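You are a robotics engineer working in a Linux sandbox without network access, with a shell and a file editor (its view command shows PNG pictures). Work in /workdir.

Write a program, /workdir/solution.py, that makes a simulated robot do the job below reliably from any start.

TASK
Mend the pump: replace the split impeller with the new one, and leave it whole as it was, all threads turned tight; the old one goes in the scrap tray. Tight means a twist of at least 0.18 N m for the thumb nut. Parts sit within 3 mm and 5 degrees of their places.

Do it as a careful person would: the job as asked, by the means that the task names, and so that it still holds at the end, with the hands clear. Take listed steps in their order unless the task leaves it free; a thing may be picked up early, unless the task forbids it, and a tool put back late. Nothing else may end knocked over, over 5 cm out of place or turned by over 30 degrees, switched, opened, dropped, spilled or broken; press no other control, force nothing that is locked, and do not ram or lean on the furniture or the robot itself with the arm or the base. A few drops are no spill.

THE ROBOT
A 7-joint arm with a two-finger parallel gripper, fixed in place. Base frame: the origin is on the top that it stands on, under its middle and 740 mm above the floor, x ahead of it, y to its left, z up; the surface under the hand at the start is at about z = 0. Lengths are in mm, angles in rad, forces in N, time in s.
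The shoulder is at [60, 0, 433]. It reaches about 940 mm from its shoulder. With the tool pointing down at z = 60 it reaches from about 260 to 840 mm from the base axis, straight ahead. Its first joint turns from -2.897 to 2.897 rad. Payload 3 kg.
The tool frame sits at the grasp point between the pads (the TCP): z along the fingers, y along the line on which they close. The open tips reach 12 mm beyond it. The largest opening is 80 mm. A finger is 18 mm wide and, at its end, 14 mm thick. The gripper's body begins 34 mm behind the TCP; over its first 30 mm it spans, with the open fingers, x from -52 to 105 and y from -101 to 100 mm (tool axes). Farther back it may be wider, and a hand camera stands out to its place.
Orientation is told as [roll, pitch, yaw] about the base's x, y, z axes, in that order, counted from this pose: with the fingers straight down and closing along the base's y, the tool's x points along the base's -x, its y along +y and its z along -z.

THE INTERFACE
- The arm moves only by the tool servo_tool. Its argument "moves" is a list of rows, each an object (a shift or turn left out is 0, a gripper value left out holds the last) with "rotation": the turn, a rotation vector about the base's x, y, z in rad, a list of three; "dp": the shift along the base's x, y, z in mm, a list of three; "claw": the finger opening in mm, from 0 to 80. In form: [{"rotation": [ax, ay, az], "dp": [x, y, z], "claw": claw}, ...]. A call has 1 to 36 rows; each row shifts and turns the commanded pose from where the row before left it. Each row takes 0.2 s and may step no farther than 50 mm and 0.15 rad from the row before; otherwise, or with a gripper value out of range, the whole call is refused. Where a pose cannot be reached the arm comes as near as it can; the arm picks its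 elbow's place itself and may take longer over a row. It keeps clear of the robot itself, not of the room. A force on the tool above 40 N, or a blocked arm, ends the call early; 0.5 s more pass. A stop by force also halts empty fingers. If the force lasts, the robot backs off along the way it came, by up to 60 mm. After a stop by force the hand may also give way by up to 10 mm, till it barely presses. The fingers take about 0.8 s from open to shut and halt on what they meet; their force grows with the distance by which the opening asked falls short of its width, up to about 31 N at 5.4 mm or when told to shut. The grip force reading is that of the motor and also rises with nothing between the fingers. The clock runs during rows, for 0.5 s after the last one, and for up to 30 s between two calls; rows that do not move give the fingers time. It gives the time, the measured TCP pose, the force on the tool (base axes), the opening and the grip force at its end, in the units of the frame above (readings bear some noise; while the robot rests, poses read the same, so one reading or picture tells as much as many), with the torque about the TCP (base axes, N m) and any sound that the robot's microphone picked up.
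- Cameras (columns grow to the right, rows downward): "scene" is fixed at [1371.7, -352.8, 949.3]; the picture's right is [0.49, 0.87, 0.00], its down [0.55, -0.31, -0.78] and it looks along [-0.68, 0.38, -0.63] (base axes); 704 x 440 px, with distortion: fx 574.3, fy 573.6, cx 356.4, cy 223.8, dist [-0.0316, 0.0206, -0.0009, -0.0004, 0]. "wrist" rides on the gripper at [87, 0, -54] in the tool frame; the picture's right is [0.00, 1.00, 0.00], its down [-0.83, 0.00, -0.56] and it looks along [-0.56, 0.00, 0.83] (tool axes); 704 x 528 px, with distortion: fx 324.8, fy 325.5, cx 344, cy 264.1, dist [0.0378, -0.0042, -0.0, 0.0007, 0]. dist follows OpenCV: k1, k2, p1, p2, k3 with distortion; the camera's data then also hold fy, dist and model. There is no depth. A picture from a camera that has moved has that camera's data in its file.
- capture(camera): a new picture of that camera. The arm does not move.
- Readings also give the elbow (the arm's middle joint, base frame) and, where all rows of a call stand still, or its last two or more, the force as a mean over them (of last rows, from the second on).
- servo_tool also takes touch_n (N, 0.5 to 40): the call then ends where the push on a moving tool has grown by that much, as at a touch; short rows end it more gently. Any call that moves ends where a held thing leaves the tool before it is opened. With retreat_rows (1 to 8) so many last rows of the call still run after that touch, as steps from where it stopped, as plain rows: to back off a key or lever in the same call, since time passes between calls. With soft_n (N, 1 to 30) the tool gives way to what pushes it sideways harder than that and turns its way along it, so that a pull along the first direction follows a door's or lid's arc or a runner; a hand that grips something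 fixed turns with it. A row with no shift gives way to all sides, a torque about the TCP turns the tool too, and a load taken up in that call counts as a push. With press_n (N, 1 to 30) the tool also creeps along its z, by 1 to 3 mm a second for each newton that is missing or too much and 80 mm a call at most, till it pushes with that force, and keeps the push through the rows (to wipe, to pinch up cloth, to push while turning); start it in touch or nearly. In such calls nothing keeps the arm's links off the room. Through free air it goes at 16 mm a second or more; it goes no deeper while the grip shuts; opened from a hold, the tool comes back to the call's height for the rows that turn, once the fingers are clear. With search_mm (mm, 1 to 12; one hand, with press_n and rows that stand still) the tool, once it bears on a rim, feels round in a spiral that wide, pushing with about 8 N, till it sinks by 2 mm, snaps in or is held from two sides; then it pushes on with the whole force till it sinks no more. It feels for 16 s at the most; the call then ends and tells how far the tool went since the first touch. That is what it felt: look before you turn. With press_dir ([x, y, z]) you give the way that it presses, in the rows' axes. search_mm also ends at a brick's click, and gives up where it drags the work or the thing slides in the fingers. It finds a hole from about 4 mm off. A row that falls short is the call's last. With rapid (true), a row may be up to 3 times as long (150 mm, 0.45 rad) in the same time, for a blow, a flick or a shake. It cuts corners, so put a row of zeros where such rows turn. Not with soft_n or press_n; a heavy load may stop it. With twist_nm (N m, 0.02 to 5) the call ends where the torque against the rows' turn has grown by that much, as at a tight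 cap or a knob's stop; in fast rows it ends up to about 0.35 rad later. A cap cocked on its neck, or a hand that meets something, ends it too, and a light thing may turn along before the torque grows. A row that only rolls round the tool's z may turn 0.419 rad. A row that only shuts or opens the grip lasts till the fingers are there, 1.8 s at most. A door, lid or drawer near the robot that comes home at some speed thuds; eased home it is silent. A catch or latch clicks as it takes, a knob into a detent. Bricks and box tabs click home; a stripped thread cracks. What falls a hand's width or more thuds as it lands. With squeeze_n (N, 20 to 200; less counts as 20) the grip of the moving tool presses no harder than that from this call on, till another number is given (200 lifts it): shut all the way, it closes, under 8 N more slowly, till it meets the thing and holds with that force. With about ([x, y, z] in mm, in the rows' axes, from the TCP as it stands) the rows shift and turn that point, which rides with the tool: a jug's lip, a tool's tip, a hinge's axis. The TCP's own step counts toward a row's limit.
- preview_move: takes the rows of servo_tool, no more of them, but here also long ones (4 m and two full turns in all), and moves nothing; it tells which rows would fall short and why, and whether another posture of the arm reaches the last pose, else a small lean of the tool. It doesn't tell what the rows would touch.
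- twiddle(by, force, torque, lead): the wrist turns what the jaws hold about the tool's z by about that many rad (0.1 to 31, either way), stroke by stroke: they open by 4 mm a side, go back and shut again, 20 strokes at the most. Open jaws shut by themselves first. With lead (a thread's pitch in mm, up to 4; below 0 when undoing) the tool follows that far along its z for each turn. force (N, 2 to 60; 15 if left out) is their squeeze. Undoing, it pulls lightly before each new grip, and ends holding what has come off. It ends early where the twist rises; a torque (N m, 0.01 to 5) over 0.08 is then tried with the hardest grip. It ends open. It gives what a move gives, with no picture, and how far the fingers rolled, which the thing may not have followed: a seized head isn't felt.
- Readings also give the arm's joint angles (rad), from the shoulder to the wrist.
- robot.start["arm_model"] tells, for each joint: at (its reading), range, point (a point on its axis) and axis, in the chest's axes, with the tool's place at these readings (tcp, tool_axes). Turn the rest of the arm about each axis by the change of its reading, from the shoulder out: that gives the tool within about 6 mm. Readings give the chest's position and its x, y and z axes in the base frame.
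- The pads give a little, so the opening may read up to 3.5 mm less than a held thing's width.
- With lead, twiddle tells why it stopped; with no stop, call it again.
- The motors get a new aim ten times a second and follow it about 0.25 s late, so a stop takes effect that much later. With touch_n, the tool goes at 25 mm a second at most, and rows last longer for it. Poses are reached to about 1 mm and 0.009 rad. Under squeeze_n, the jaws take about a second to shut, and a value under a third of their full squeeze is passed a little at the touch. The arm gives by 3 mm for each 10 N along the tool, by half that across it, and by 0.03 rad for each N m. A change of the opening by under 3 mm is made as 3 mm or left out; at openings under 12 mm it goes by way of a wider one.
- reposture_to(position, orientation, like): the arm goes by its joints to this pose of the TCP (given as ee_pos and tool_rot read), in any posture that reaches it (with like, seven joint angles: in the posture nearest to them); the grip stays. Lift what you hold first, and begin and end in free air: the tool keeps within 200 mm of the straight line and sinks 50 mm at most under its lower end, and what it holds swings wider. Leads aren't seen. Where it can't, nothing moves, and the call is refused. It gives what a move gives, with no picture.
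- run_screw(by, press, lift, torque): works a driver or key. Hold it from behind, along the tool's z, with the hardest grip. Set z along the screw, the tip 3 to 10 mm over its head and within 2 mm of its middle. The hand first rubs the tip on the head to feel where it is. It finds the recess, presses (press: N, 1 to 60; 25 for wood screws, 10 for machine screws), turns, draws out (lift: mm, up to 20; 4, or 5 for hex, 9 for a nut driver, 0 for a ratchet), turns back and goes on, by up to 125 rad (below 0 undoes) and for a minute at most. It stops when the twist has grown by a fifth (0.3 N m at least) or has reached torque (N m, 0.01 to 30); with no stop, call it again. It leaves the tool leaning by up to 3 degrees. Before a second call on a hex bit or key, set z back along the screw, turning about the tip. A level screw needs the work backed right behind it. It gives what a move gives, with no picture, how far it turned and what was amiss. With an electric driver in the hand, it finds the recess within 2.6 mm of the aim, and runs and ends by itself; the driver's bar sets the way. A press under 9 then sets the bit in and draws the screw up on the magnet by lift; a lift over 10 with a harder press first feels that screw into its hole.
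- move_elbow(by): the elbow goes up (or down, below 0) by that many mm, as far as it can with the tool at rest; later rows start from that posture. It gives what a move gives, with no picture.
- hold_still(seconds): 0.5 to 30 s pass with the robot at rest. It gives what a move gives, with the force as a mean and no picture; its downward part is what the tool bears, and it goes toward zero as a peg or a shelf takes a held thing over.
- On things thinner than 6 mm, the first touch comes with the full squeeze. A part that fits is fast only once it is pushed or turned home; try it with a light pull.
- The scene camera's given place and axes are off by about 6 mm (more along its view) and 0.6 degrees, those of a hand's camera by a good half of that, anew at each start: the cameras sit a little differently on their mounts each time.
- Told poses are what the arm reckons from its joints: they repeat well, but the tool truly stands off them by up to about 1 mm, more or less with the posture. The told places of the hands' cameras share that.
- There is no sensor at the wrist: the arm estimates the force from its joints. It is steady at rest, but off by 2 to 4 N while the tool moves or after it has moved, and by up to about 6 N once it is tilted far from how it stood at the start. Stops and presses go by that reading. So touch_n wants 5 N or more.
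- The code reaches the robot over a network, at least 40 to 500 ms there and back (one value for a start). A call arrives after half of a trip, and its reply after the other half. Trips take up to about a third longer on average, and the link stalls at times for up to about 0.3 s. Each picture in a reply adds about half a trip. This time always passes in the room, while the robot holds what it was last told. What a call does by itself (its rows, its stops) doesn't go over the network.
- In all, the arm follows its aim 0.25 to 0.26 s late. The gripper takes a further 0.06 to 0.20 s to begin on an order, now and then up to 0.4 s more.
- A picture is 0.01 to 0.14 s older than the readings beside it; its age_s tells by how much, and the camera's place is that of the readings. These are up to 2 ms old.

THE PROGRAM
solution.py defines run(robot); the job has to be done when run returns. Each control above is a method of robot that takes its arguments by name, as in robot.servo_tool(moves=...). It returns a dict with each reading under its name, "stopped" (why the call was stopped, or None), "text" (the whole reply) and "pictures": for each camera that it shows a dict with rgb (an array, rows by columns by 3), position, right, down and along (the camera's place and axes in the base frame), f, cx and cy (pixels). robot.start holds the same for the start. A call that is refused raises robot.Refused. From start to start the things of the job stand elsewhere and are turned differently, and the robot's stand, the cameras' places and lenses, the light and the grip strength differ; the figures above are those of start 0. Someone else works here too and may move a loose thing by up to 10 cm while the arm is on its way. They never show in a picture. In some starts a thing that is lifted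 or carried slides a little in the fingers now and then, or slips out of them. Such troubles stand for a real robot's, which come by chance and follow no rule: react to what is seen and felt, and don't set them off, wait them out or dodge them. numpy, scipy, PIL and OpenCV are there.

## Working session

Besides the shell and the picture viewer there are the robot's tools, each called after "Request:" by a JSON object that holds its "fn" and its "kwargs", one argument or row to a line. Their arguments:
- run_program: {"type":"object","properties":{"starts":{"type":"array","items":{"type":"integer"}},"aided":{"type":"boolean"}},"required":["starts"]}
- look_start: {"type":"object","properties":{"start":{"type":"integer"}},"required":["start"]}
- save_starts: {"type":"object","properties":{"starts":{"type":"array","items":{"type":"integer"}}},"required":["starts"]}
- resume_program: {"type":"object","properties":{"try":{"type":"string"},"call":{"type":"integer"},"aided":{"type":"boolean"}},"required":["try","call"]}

Start 0 reads:
time: 0.0
ee_pos: [485.1, -7.1, 363.8]
tool_rot: [0.002, 0.0, -0.003]
contact_force: [0.0, 0.0, 0.0]
moment: [0.0, 0.0, 0.0]
grip_width: 79.9
grasp_force: 0.1
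joint angles: [-0.01, -0.278, -0.005, 2.562, 0.0, 0.859, -0.014]
elbow: [52.9, 0.1, 760.1]
chest position: [-0.0, -0.1, 433.0]
chest axes: [[1.0, 0.0, 0.0], [0.0, 1.0, 0.0], [0.0, 0.0, 1.0]]
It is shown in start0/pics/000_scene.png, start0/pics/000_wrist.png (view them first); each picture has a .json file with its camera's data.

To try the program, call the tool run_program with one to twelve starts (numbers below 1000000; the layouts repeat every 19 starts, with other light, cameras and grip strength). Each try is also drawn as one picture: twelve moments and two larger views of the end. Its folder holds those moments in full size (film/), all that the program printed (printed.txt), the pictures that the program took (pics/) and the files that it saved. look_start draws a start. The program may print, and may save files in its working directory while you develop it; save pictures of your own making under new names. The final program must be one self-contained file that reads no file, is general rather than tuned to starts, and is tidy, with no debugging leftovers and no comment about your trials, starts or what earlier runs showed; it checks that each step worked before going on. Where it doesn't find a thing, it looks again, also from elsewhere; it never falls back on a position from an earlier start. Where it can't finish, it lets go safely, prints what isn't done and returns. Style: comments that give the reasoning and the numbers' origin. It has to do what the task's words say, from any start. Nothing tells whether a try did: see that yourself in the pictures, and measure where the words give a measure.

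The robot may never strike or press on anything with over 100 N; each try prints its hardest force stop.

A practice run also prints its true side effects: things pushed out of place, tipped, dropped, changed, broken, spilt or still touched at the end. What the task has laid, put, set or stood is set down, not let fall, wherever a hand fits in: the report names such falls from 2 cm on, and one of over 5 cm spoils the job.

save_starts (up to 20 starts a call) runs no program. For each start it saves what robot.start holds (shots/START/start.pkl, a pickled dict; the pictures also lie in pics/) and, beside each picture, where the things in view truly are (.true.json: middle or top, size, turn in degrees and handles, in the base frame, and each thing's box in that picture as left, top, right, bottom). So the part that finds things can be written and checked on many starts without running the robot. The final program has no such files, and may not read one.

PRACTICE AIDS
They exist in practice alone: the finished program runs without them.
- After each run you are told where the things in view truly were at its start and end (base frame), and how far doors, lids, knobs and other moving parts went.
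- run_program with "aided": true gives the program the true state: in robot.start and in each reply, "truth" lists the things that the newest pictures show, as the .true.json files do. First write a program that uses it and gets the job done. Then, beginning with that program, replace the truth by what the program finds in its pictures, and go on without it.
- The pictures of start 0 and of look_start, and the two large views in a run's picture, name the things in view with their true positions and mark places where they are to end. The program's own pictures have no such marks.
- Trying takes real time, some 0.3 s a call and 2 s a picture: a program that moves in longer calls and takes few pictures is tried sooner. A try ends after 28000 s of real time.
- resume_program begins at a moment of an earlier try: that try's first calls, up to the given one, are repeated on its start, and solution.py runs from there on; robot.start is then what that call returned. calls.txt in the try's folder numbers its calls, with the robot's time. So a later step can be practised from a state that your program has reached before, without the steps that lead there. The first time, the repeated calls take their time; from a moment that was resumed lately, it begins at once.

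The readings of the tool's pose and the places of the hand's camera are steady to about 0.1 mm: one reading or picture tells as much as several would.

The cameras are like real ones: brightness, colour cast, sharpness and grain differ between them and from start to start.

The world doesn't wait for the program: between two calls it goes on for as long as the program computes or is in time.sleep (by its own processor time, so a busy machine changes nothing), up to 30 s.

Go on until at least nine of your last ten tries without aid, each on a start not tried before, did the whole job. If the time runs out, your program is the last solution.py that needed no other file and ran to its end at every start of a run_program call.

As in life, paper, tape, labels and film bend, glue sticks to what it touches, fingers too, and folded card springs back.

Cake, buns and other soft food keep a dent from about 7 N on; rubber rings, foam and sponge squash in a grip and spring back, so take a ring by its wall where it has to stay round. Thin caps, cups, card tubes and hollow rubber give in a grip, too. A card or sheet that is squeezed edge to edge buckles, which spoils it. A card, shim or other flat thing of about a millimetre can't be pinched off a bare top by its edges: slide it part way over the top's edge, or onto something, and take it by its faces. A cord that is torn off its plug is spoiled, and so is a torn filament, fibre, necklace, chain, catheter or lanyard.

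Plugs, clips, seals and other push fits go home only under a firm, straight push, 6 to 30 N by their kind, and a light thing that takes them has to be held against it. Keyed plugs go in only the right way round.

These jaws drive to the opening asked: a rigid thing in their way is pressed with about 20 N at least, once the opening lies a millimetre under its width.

```bash
cd /workdir; ls -laR . | head -50; cat start0/pics/*.json
```

```text
.:
total 16
drwxr-xr-x  4 agent agent 4096 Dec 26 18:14 .
drwxr-xr-x 22 root  root  4096 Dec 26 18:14 ..
drwxr-xr-x  2 agent agent 4096 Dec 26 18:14 pics
drwxr-xr-x  3 agent agent 4096 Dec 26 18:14 start0

./pics:
total 8
drwxr-xr-x 2 agent agent 4096 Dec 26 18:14 .
drwxr-xr-x 4 agent agent 4096 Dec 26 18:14 ..

./start0:
total 12
drwxr-xr-x 3 agent agent 4096 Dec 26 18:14 .
drwxr-xr-x 4 agent agent 4096 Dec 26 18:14 ..
drwxr-xr-x 2 agent agent 4096 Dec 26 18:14 pics

./start0/pics:
total 872
drwxr-xr-x 2 agent agent   4096 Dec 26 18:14 .
drwxr-xr-x 3 agent agent   4096 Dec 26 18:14 ..
-rw-r--r-- 1 agent agent    272 Jan  1  1970 000_scene.json
-rw-r--r-- 1 agent agent 467560 Jan  1  1970 000_scene.png
-rw-r--r-- 1 agent agent    266 Jan  1  1970 000_wrist.json
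-rw-r--r-- 1 agent agent 403707 Jan  1  1970 000_wrist.png
{"position": [1371.7, -352.8, 949.3], "right": [0.491, 0.8712, 0.0], "down": [0.5501, -0.31, -0.7754], "along": [-0.6755, 0.3807, -0.6314], "f": 574.3, "cx": 356.4, "cy": 223.8, "fy": 573.6, "dist": [-0.0316, 0.0206, -0.0009, -0.0004, 0], "model": "radial", "age_s": 0.11}{"position": [398.1, -6.8, 416.9], "right": [0.003, 1.0, 0.0021], "down": [0.8267, -0.0037, 0.5627], "along": [0.5627, 0.0001, -0.8267], "f": 324.8, "cx": 344.0, "cy": 264.1, "fy": 325.5, "dist": [0.0378, -0.0042, -0.0, 0.0007, 0], "model": "radial", "age_s": 0.123}
```

View /workdir/start0/pics/000_scene.png

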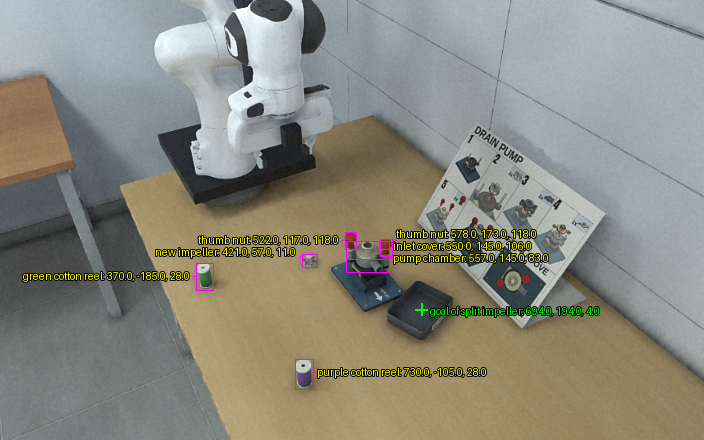

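View /workdir/start0/pics/000_wrist.png

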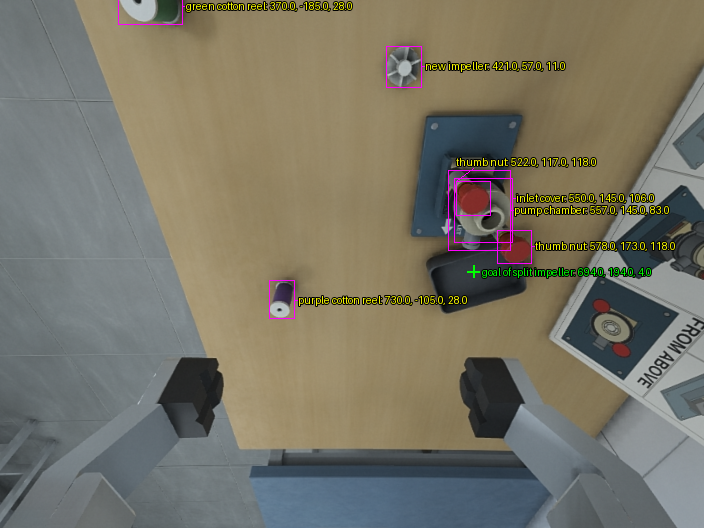

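Request:
{"fn": "save_starts", "kwargs": {
  "starts": [0,1,2,3,4,5,6,7,8,9,10,11,12,13,14,15,16,17,18]
}}

```text
shots/0: start.pkl, pics/000_scene.true.json, pics/000_wrist.true.json
shots/1: start.pkl, pics/000_scene.true.json, pics/000_wrist.true.json
shots/2: start.pkl, pics/000_scene.true.json, pics/000_wrist.true.json
shots/3: start.pkl, pics/000_scene.true.json, pics/000_wrist.true.json
shots/4: start.pkl, pics/000_scene.true.json, pics/000_wrist.true.json
shots/5: start.pkl, pics/000_scene.true.json, pics/000_wrist.true.json
shots/6: start.pkl, pics/000_scene.true.json, pics/000_wrist.true.json
shots/7: start.pkl, pics/000_scene.true.json, pics/000_wrist.true.json
shots/8: start.pkl, pics/000_scene.true.json, pics/000_wrist.true.json
shots/9: start.pkl, pics/000_scene.true.json, pics/000_wrist.true.json
shots/10: start.pkl, pics/000_scene.true.json, pics/000_wrist.true.json
shots/11: start.pkl, pics/000_scene.true.json, pics/000_wrist.true.json
shots/12: start.pkl, pics/000_scene.true.json, pics/000_wrist.true.json
shots/13: start.pkl, pics/000_scene.true.json, pics/000_wrist.true.json
shots/14: start.pkl, pics/000_scene.true.json, pics/000_wrist.true.json
shots/15: start.pkl, pics/000_scene.true.json, pics/000_wrist.true.json
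shots/16: start.pkl, pics/000_scene.true.json, pics/000_wrist.true.json
shots/17: start.pkl, pics/000_scene.true.json, pics/000_wrist.true.json
shots/18: start.pkl, pics/000_scene.true.json, pics/000_wrist.true.json
```

```bash
cd /workdir; ls -R shots | head -30; nproc; free -g; python3 -c "import cv2, scipy, numpy; print(cv2.__version__, scipy.__version__, numpy.__version__)"; pip list 2>/dev/null
```

```text
shots:
0
1
10
11
12
13
14
15
16
17
18
2
3
4
5
6
7
8
9

shots/0:
pics
start.pkl

shots/0/pics:
000_scene.json
000_scene.png
000_scene.true.json
000_wrist.json
2
               total        used        free      shared  buff/cache   available
Mem:               3           0           3           0           0           3
Swap:              0           0           0
4.12.0 1.16.1 2.3.5
```

```bash
cd /workdir; cat shots/0/pics/000_scene.true.json; echo; cat shots/0/pics/000_wrist.true.json; echo; python3 -c "
import pickle
d=pickle.load(open('shots/0/start.pkl','rb'))
for k,v in d.items():
    if k!='pictures': print(k, v)
    else:
        for c,p in v.items(): print(c,{a:(b if a!='rgb' else b.shape) for a,b in p.items()})
"
```

```text
{"time_s": 0.0, "things": [{"name": "new impeller", "centre": [421.0, 57.0, 11.0], "size": [36.0, 36.0, 22.0], "yaw": 112.0, "tilt": 0, "foot_top_z": [0.0, 22.0], "box": [302, 254, 317, 267]}, {"name": "pump chamber", "centre": [557.0, 145.0, 83.0], "size": [87.0, 74.0, 26.0], "yaw": 0.0, "tilt": 0, "foot_top_z": [70.0, 96.0], "box": [346, 249, 389, 272]}, {"name": "inlet cover", "centre": [550.0, 145.0, 106.0], "size": [74.0, 74.0, 21.0], "yaw": 0.0, "tilt": 0, "foot_top_z": [96.0, 117.0], "box": [346, 241, 389, 259]}, {"name": "thumb nut", "centre": [578.0, 173.0, 118.0], "size": [26.0, 26.0, 32.0], "yaw": 0.0, "tilt": 0, "foot_top_z":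 [102.0, 134.0], "box": [380, 239, 392, 256]}, {"name": "thumb nut", "centre": [522.0, 117.0, 118.0], "size": [26.0, 26.0, 32.0], "yaw": 0.0, "tilt": 0, "foot_top_z": [102.0, 134.0], "box": [345, 232, 356, 249]}, {"name": "scrap tray", "top": [694.0, 194.0, 4.0], "size": [116.0, 86.0], "yaw": 112.0}, {"name": "green cotton reel", "centre": [370.0, -185.0, 28.0], "size": [30.0, 30.0, 55.0], "yaw": -3.0, "tilt": 0, "foot_top_z": [0.0, 55.0], "box": [196, 263, 213, 290]}, {"name": "purple cotton reel", "centre": [730.0, -105.0, 28.0], "size": [30.0, 30.0, 55.0], "yaw": -1.0, "tilt": 0, "foot_top_z": [0.0, 55.0], "box": [295, 359, 313, 389]}]}
{"time_s": 0.0, "things": [{"name": "new impeller", "centre": [421.0, 57.0, 11.0], "size": [36.0, 36.0, 22.0], "yaw": 112.0, "tilt": 0, "foot_top_z": [0.0, 22.0], "box": [386, 46, 421, 87]}, {"name": "pump chamber", "centre": [557.0, 145.0, 83.0], "size": [87.0, 74.0, 26.0], "yaw": 0.0, "tilt": 0, "foot_top_z": [70.0, 96.0], "box": [448, 170, 510, 250]}, {"name": "inlet cover", "centre": [550.0, 145.0, 106.0], "size": [74.0, 74.0, 21.0], "yaw": 0.0, "tilt": 0, "foot_top_z": [96.0, 117.0], "box": [454, 178, 512, 242]}, {"name": "thumb nut", "centre": [578.0, 173.0, 118.0], "size": [26.0, 26.0, 32.0], "yaw": 0.0, "tilt": 0, "foot_top_z": [102.0, 134.0], "box": [497, 230, 531, 263]}, {"name": "thumb nut", "centre": [522.0, 117.0, 118.0], "size": [26.0, 26.0, 32.0], "yaw": 0.0, "tilt": 0, "foot_top_z": [102.0, 134.0], "box": [456, 181, 490, 215]}, {"name": "scrap tray", "top": [694.0, 194.0, 4.0], "size": [116.0, 86.0], "yaw": 112.0}, {"name": "green cotton reel", "centre": [370.0, -185.0, 28.0], "size": [30.0, 30.0, 55.0], "yaw": -3.0, "tilt": 0, "foot_top_z": [0.0, 55.0], "box": [118, -6, 182, 24]}, {"name": "purple cotton reel", "centre":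 [730.0, -105.0, 28.0], "size": [30.0, 30.0, 55.0], "yaw": -1.0, "tilt": 0, "foot_top_z": [0.0, 55.0], "box": [269, 280, 294, 318]}]}
stopped None
text time: 0.0
ee_pos: [485.1, -7.1, 363.8]
tool_rot: [0.002, 0.0, -0.003]
contact_force: [0.0, 0.0, 0.0]
moment: [0.0, 0.0, 0.0]
grip_width: 79.9
grasp_force: 0.1
joint angles: [-0.01, -0.278, -0.005, 2.562, 0.0, 0.859, -0.014]
elbow: [52.9, 0.1, 760.1]
chest position: [-0.0, -0.1, 433.0]
chest axes: [[1.0, 0.0, 0.0], [0.0, 1.0, 0.0], [0.0, 0.0, 1.0]]
time 0.0
ee_pos [485.1, -7.1, 363.8]
tool_rot [0.002, 0.0, -0.003]
contact_force [0.0, 0.0, 0.0]
moment [0.0, 0.0, 0.0]
grip_width 79.9
grasp_force 0.1
joint angles [-0.01, -0.278, -0.005, 2.562, 0.0, 0.859, -0.014]
elbow [52.9, 0.1, 760.1]
chest position [-0.0, -0.1, 433.0]
chest axes [[1.0, 0.0, 0.0], [0.0, 1.0, 0.0], [0.0, 0.0, 1.0]]
scene {'position': array([1371.7, -352.8,  949.3]), 'right': array([0.491 , 0.8712, 0.    ]), 'down': array([ 0.5501, -0.31  , -0.7754]), 'along': array([-0.6755,  0.3807, -0.6314]), 'f': 574.3, 'cx': 356.4, 'cy': 223.8, 'fy': 573.6, 'dist': array([-0.0316,  0.0206, -0.0009, -0.0004,  0.    ]), 'model': 'radial', 'age_s': 0.11, 'rgb': (440, 704, 3)}
wrist {'position': array([398.1,  -6.8, 416.9]), 'right': array([0.003 , 1.    , 0.0021]), 'down': array([ 0.8267, -0.0037,  0.5627]), 'along': array([ 5.627e-01,  1.000e-04, -8.267e-01]), 'f': 324.8, 'cx': 344.0, 'cy': 264.1, 'fy': 325.5, 'dist': array([ 0.0378, -0.0042, -0.    ,  0.0007,  0.    ]), 'model': 'radial', 'age_s': 0.123, 'rgb': (528, 704, 3)}
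arm_model {'at': [-0.01082, -0.27803, -0.00611, 2.56145, -0.00035, 0.85835, -0.01326], 'range': [[-2.86234, 2.86234], [-1.72788, 1.72788], [-2.86234, 2.86234], [0.10472, 3.03687], [-2.86234, 2.86234], [-0.57596, 3.12414], [-3.64774, 2.07694]], 'point': [[60.0, 0.0, 0.0], [60.0, 0.0, 0.0], [-26.7, 0.9, 303.9], [52.6, -0.4, 326.5], [397.0, -5.9, 137.9], [397.0, -5.9, 137.9], [485.0, -7.2, 30.9]], 'axis': [[0.0, 0.0, 1.0], [0.0109, 0.9999, 0.0], [-0.2745, 0.003, 0.9616], [0.0167, 0.9999, 0.0017], [0.7566, -0.0116, -0.6538], [0.0165, 0.9999, 0.0013], [-0.0001, 0.0013, -1.0]], 'slides': [False, False, False, False, False, False, False], 'tcp': [485.0, -7.0, -69.1], 'tool_axes': [[-1.0, 0.0031, 0.0001], [0.0031, 1.0, 0.0013], [-0.0001, 0.0013, -1.0]]}
```

```bash
cd /workdir; mkdir -p dev; python3 -c "
import cv2, numpy as np
for cam in ['scene','wrist']:
  for part in range(2):
    ims=[cv2.imread(f'shots/{i}/pics/000_{cam}.png') for i in range(part*9+1,part*9+10)]
    for i,im in enumerate(ims): cv2.putText(im,str(part*9+1+i),(10,30),0,1,(0,0,255),2)
    g=np.vstack([np.hstack(ims[r*3:r*3+3]) for r in range(3)])
    cv2.imwrite(f'dev/{cam}{part}.png',g)
"
```

```text
(no output)
```

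View /workdir/dev/scene0.png

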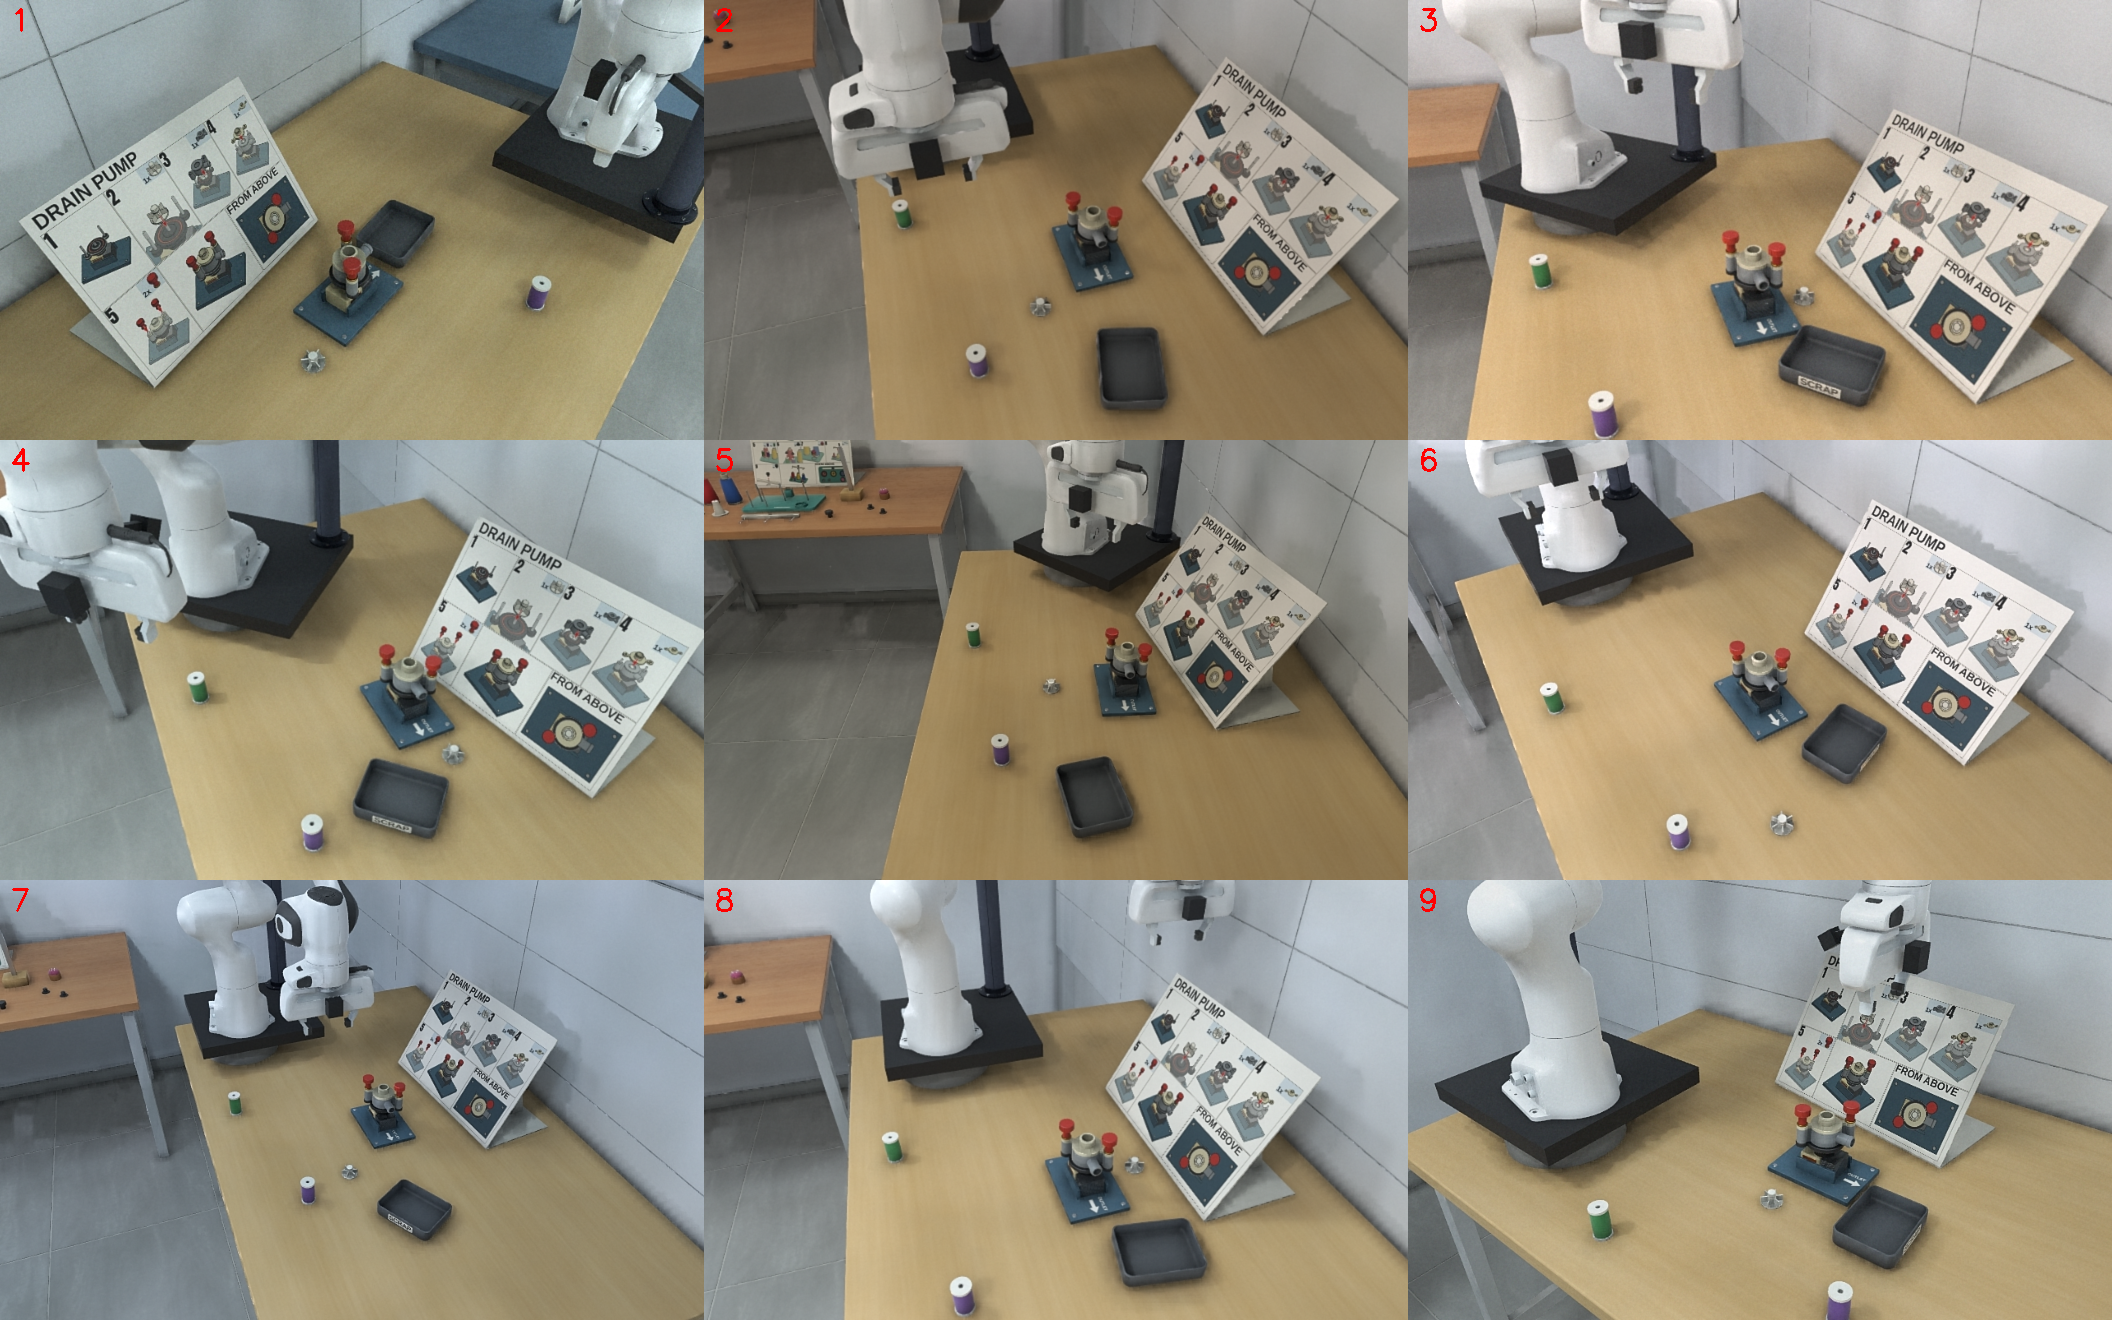

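View /workdir/dev/wrist0.png

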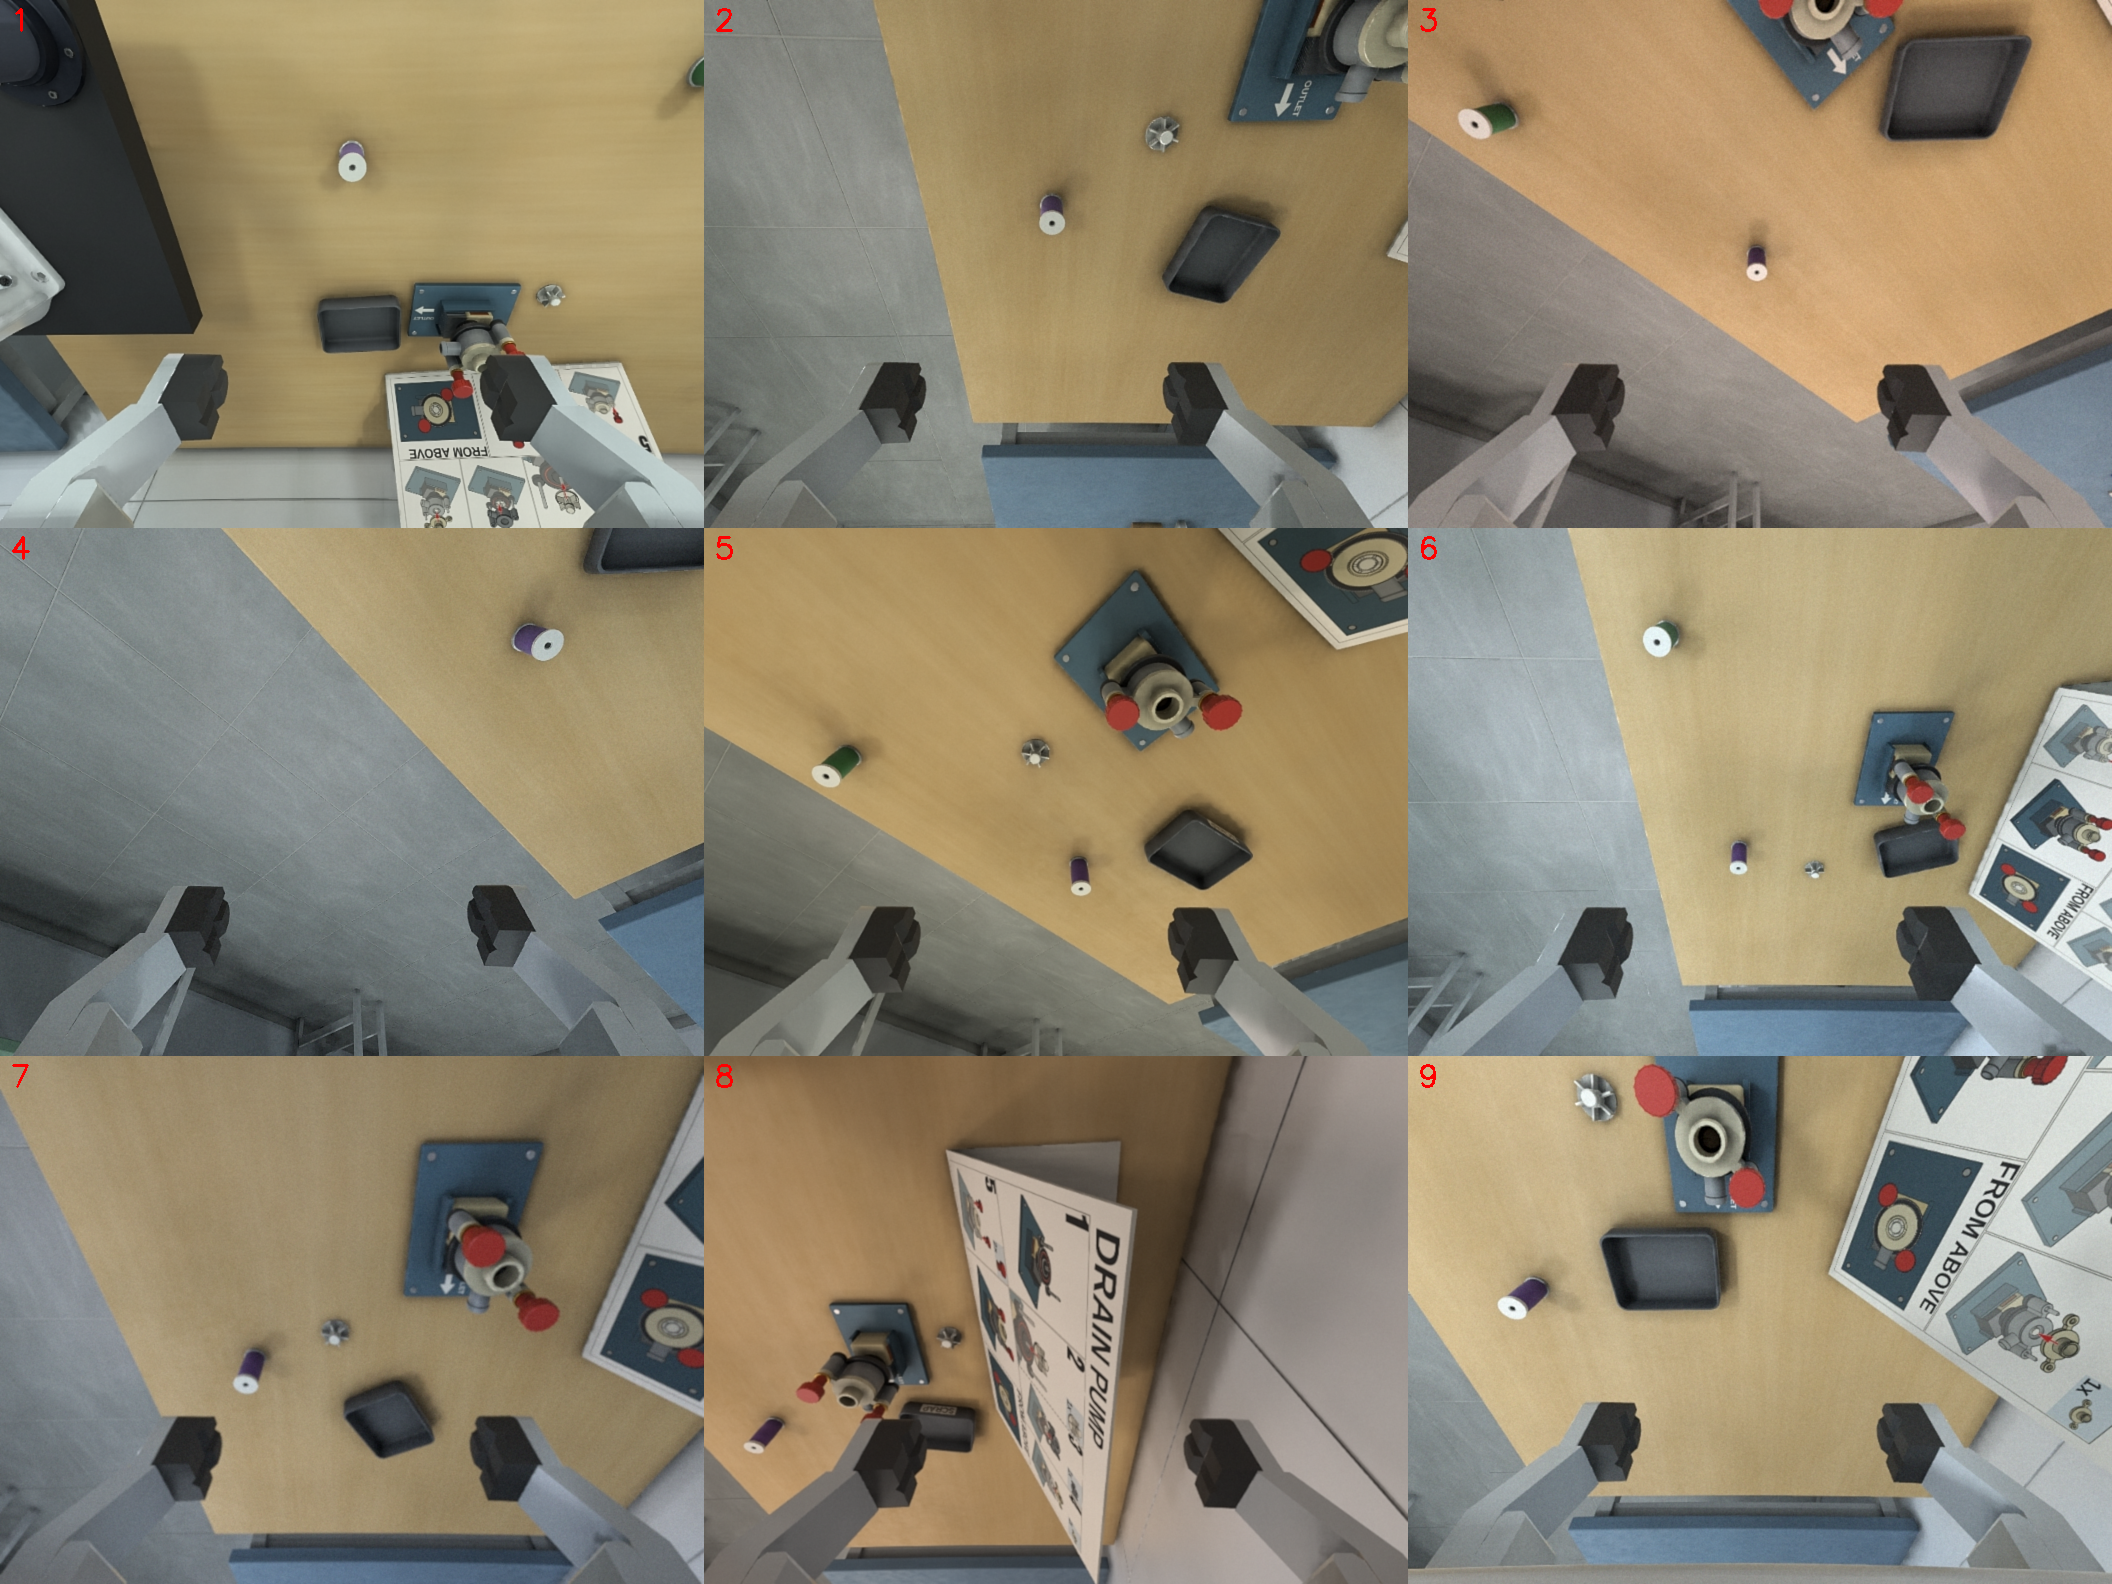

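```bash
cd /workdir; python3 -c "
import json,pickle
for i in range(19):
    d=pickle.load(open(f'shots/{i}/start.pkl','rb'))
    print('---',i,d['ee_pos'],d['tool_rot'], d['pictures']['scene']['position'])
    seen={}
    for c in ['scene','wrist']:
        for t in json.load(open(f'shots/{i}/pics/000_{c}.true.json'))['things']:
            seen[(t['name'],str(t.get('centre',t.get('top'))))]=t
    print('; '.join(f\"{t['name']} {[int(x) for x in t.get('centre',t.get('top'))]} {[int(x) for x in t['size']]} y{int(t['yaw'])}\" for t in seen.values()))
"
```

```text
--- 0 [485.1, -7.1, 363.8] [0.002, 0.0, -0.003] [1371.7 -352.8  949.3]
new impeller [421, 57, 11] [36, 36, 22] y112; pump chamber [557, 145, 83] [87, 74, 26] y0; inlet cover [550, 145, 106] [74, 74, 21] y0; thumb nut [578, 173, 118] [26, 26, 32] y0; thumb nut [522, 117, 118] [26, 26, 32] y0; scrap tray [694, 194, 4] [116, 86] y112; green cotton reel [370, -185, 28] [30, 30, 55] y-3; purple cotton reel [730, -105, 28] [30, 30, 55] y-1
--- 1 [-83.1, 414.8, 348.6] [0.0, 0.004, -0.006] [-186.9 1075.9  759.4]
new impeller [161, 731, 11] [36, 36, 22] y164; pump chamber [195, 593, 83] [87, 74, 26] y-90; inlet cover [195, 600, 106] [74, 74, 21] y-90; thumb nut [223, 572, 118] [26, 26, 32] y-90; thumb nut [166, 628, 118] [26, 26, 32] y-90; scrap tray [216, 437, 4] [116, 86] y94; purple cotton reel [-55, 420, 28] [30, 30, 55] y-91
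--- 2 [544.6, -11.6, 340.5] [0.0, -0.002, -0.001] [1089.9   -8.8  805.9]
new impeller [543, 120, 11] [36, 36, 22] y-51; pump chamber [457, 245, 83] [87, 74, 26] y0; inlet cover [450, 245, 106] [74, 74, 21] y0; thumb nut [478, 273, 118] [26, 26, 32] y0; thumb nut [422, 217, 118] [26, 26, 32] y0; scrap tray [703, 223, 4] [116, 86] y164; purple cotton reel [630, -5, 28] [30, 30, 55] y-1; green cotton reel [270, -85, 28] [30, 30, 55] y-3; scrap tray [703, 223, 15] [130, 100, 30] y164
--- 3 [255.7, 434.1, 390.0] [0.001, 0.0, 0.002] [802.9 847.  581.8]
new impeller [82, 553, 11] [36, 36, 22] y-170; pump chamber [150, 496, 83] [87, 74, 26] y45; inlet cover [145, 491, 106] [74, 74, 21] y45; thumb nut [145, 531, 118] [26, 26, 32] y45; thumb nut [145, 451, 118] [26, 26, 32] y45; split impeller [145, 491, 84] [36, 36, 22] y45; scrap tray [221, 657, 4] [116, 86] y91; purple cotton reel [449, 442, 28] [30, 30, 55] y44; scrap tray [221, 657, 15] [130, 100, 30] y91
--- 4 [504.4, 191.1, 376.4] [0.0, 0.0, -0.002] [874.8 614.5 774.9]
new impeller [255, 562, 11] [36, 36, 22] y-81; pump chamber [185, 461, 83] [87, 74, 26] y45; inlet cover [180, 456, 106] [74, 74, 21] y45; thumb nut [180, 496, 118] [26, 26, 32] y45; thumb nut [180, 416, 118] [26, 26, 32] y45; scrap tray [373, 506, 4] [116, 86] y91; purple cotton reel [484, 407, 28] [30, 30, 55] y44; green cotton reel [286, 96, 28] [30, 30, 55] y42
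--- 5 [352.5, 319.7, 333.2] [0.0, 0.0, 0.001] [1009.5  826.3  676.8]
new impeller [456, 304, 11] [36, 36, 22] y-102; pump chamber [362, 426, 83] [87, 74, 26] y45; inlet cover [357, 421, 106] [74, 74, 21] y45; thumb nut [357, 461, 118] [26, 26, 32] y45; thumb nut [357, 381, 118] [26, 26, 32] y45; split impeller [357, 421, 84] [36, 36, 22] y45; scrap tray [619, 549, 4] [116, 86] y-124; pump leaflet [139, 503, 133] [420, 193, 265] y57; green cotton reel [463, 60, 28] [30, 30, 55] y42; purple cotton reel [661, 371, 28] [30, 30, 55] y44
--- 6 [387.7, -77.7, 399.2] [0.0, 0.0, 0.0] [1131.5 -213.3  771.2]
new impeller [787, 40, 11] [36, 36, 22] y151; pump chamber [557, 145, 83] [87, 74, 26] y0; inlet cover [550, 145, 106] [74, 74, 21] y0; thumb nut [578, 173, 118] [26, 26, 32] y0; thumb nut [522, 116, 118] [26, 26, 32] y0; scrap tray [719, 212, 4] [116, 86] y110; green cotton reel [370, -185, 28] [30, 30, 55] y-3
--- 7 [470.2, 119.0, 293.6] [0.0, 0.0, 0.0] [1506.8 -225.3  909.7]
new impeller [636, 106, 11] [36, 36, 22] y77; pump chamber [507, 245, 83] [87, 74, 26] y0; inlet cover [500, 245, 106] [74, 74, 21] y0; thumb nut [528, 273, 118] [26, 26, 32] y0; thumb nut [472, 217, 118] [26, 26, 32] y0; split impeller [500, 245, 84] [36, 36, 22] y0; scrap tray [798, 188, 4] [116, 86] y29; purple cotton reel [680, -5, 28] [30, 30, 55] y-1; green cotton reel [320, -85, 28] [30, 30, 55] y-3; scrap tray [798, 188, 15] [130, 100, 30] y29; pump leaflet [458, 515, 133] [420, 193, 265] y5
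--- 8 [260.5, 456.8, 359.7] [0.0, 0.0, -0.002] [1124.3  -45.3  684.5]
new impeller [482, 300, 11] [36, 36, 22] y132; pump chamber [507, 195, 83] [87, 74, 26] y0; inlet cover [500, 195, 106] [74, 74, 21] y0; thumb nut [528, 223, 118] [26, 26, 32] y0; thumb nut [472, 167, 118] [26, 26, 32] y0; scrap tray [683, 250, 4] [116, 86] y-99; pump leaflet [429, 446, 133] [420, 193, 265] y2
--- 9 [510.9, 229.3, 323.3] [0.002, 0.0, -0.001] [ 849.3 -484.3  610.4]
new impeller [426, 78, 11] [36, 36, 22] y46; pump chamber [457, 195, 83] [87, 74, 26] y0; inlet cover [450, 195, 106] [74, 74, 21] y0; thumb nut [478, 223, 118] [26, 26, 32] y0; thumb nut [422, 167, 118] [26, 26, 32] y0; split impeller [450, 195, 84] [36, 36, 22] y0; scrap tray [598, 120, 4] [116, 86] y91; pump leaflet [419, 457, 133] [420, 193, 265] y-10; scrap tray [598, 120, 15] [130, 100, 30] y91; purple cotton reel [630, -55, 28] [30, 30, 55] y-1
--- 10 [488.0, -140.9, 391.9] [0.0, 0.002, 0.0] [1037.5 -299.4  847. ]
new impeller [513, 268, 11] [36, 36, 22] y-40; pump chamber [507, 145, 83] [87, 74, 26] y0; inlet cover [500, 145, 106] [74, 74, 21] y0; thumb nut [528, 173, 118] [26, 26, 32] y0; thumb nut [472, 117, 118] [26, 26, 32] y0; scrap tray [770, 21, 4] [116, 86] y162; green cotton reel [320, -185, 28] [30, 30, 55] y-3; purple cotton reel [680, -105, 28] [30, 30, 55] y-1
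--- 11 [467.1, 217.7, 315.0] [0.0, 0.0, 0.0] [ 158.6 -266.5  867.1]
new impeller [571, 55, 11] [36, 36, 22] y77; pump chamber [457, 145, 83] [87, 74, 26] y0; inlet cover [450, 145, 106] [74, 74, 21] y0; thumb nut [478, 173, 118] [26, 26, 32] y0; thumb nut [422, 117, 118] [26, 26, 32] y0; split impeller [450, 145, 84] [36, 36, 22] y0; scrap tray [614, 205, 4] [116, 86] y-59; pump leaflet [446, 460, 133] [420, 193, 265] y1; scrap tray [614, 205, 15] [130, 100, 30] y-59
--- 12 [531.3, -115.1, 397.9] [0.002, 0.0, 0.0] [1052.2 -268.4  676.2]
new impeller [516, 199, 11] [36, 36, 22] y-76; pump chamber [457, 95, 83] [87, 74, 26] y0; inlet cover [450, 95, 106] [74, 74, 21] y0; thumb nut [478, 123, 118] [26, 26, 32] y0; thumb nut [422, 67, 118] [26, 26, 32] y0; split impeller [450, 95, 84] [36, 36, 22] y0; scrap tray [700, 155, 4] [116, 86] y0; purple cotton reel [630, -155, 28] [30, 30, 55] y-1
--- 13 [467.7, 128.6, 319.8] [0.0, 0.0, -0.001] [984.2 518.6 764. ]
new impeller [444, 456, 11] [36, 36, 22] y76; pump chamber [362, 355, 83] [87, 74, 26] y45; inlet cover [357, 350, 106] [74, 74, 21] y45; thumb nut [357, 390, 118] [26, 26, 32] y45; thumb nut [357, 310, 118] [26, 26, 32] y45; scrap tray [491, 569, 4] [116, 86] y45; green cotton reel [463, -11, 28] [30, 30, 55] y42; purple cotton reel [661, 301, 28] [30, 30, 55] y44
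--- 14 [460.1, 318.9, 301.0] [0.0, 0.0, 0.0] [ 137.4 -213.   795.9]
new impeller [621, 107, 11] [36, 36, 22] y-60; pump chamber [507, 145, 83] [87, 74, 26] y0; inlet cover [500, 145, 106] [74, 74, 21] y0; thumb nut [528, 173, 118] [26, 26, 32] y0; thumb nut [472, 117, 118] [26, 26, 32] y0; scrap tray [683, -16, 4] [116, 86] y-178; pump leaflet [566, 320, 133] [420, 193, 265] y-1
--- 15 [485.0, -15.3, 354.4] [0.0, 0.0, 0.0] [ 984.6 -449.8  471.7]
new impeller [493, 155, 11] [36, 36, 22] y120; pump chamber [357, 145, 83] [87, 74, 26] y0; inlet cover [350, 145, 106] [74, 74, 21] y0; thumb nut [378, 173, 118] [26, 26, 32] y0; thumb nut [322, 117, 118] [26, 26, 32] y0; scrap tray [489, 12, 4] [116, 86] y147; purple cotton reel [530, -105, 28] [30, 30, 55] y-1; scrap tray [489, 12, 15] [130, 100, 30] y147
--- 16 [461.4, 149.2, 315.6] [0.0, 0.0, 0.0] [1157.8 -277.5  705.1]
new impeller [655, 200, 11] [36, 36, 22] y-121; pump chamber [557, 95, 83] [87, 74, 26] y0; inlet cover [550, 95, 106] [74, 74, 21] y0; thumb nut [578, 123, 118] [26, 26, 32] y0; thumb nut [522, 66, 118] [26, 26, 32] y0; scrap tray [800, 155, 4] [116, 86] y0; pump leaflet [621, 400, 133] [420, 193, 265] y-2
--- 17 [-119.9, 416.3, 366.0] [0.002, 0.0, 0.0] [ 764.5 1140.6 1065.4]
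new impeller [266, 586, 11] [36, 36, 22] y76; pump chamber [155, 457, 83] [87, 74, 26] y90; inlet cover [155, 450, 106] [74, 74, 21] y90; thumb nut [127, 478, 118] [26, 26, 32] y90; thumb nut [183, 422, 118] [26, 26, 32] y90; scrap tray [95, 700, 4] [116, 86] y90; pump leaflet [-75, 547, 133] [420, 193, 265] y91
--- 18 [478.5, 80.1, 389.4] [-0.002, 0.0, 0.0] [1197.   -97.   626.5]
new impeller [642, 43, 11] [36, 36, 22] y16; pump chamber [457, 145, 83] [87, 74, 26] y0; inlet cover [450, 145, 106] [74, 74, 21] y0; thumb nut [478, 173, 118] [26, 26, 32] y0; thumb nut [422, 117, 118] [26, 26, 32] y0; split impeller [450, 145, 84] [36, 36, 22] y0; scrap tray [610, 216, 4] [116, 86] y-57; scrap tray [610, 216, 15] [130, 100, 30] y-57; purple cotton reel [630, -105, 28] [30, 30, 55] y-1
```

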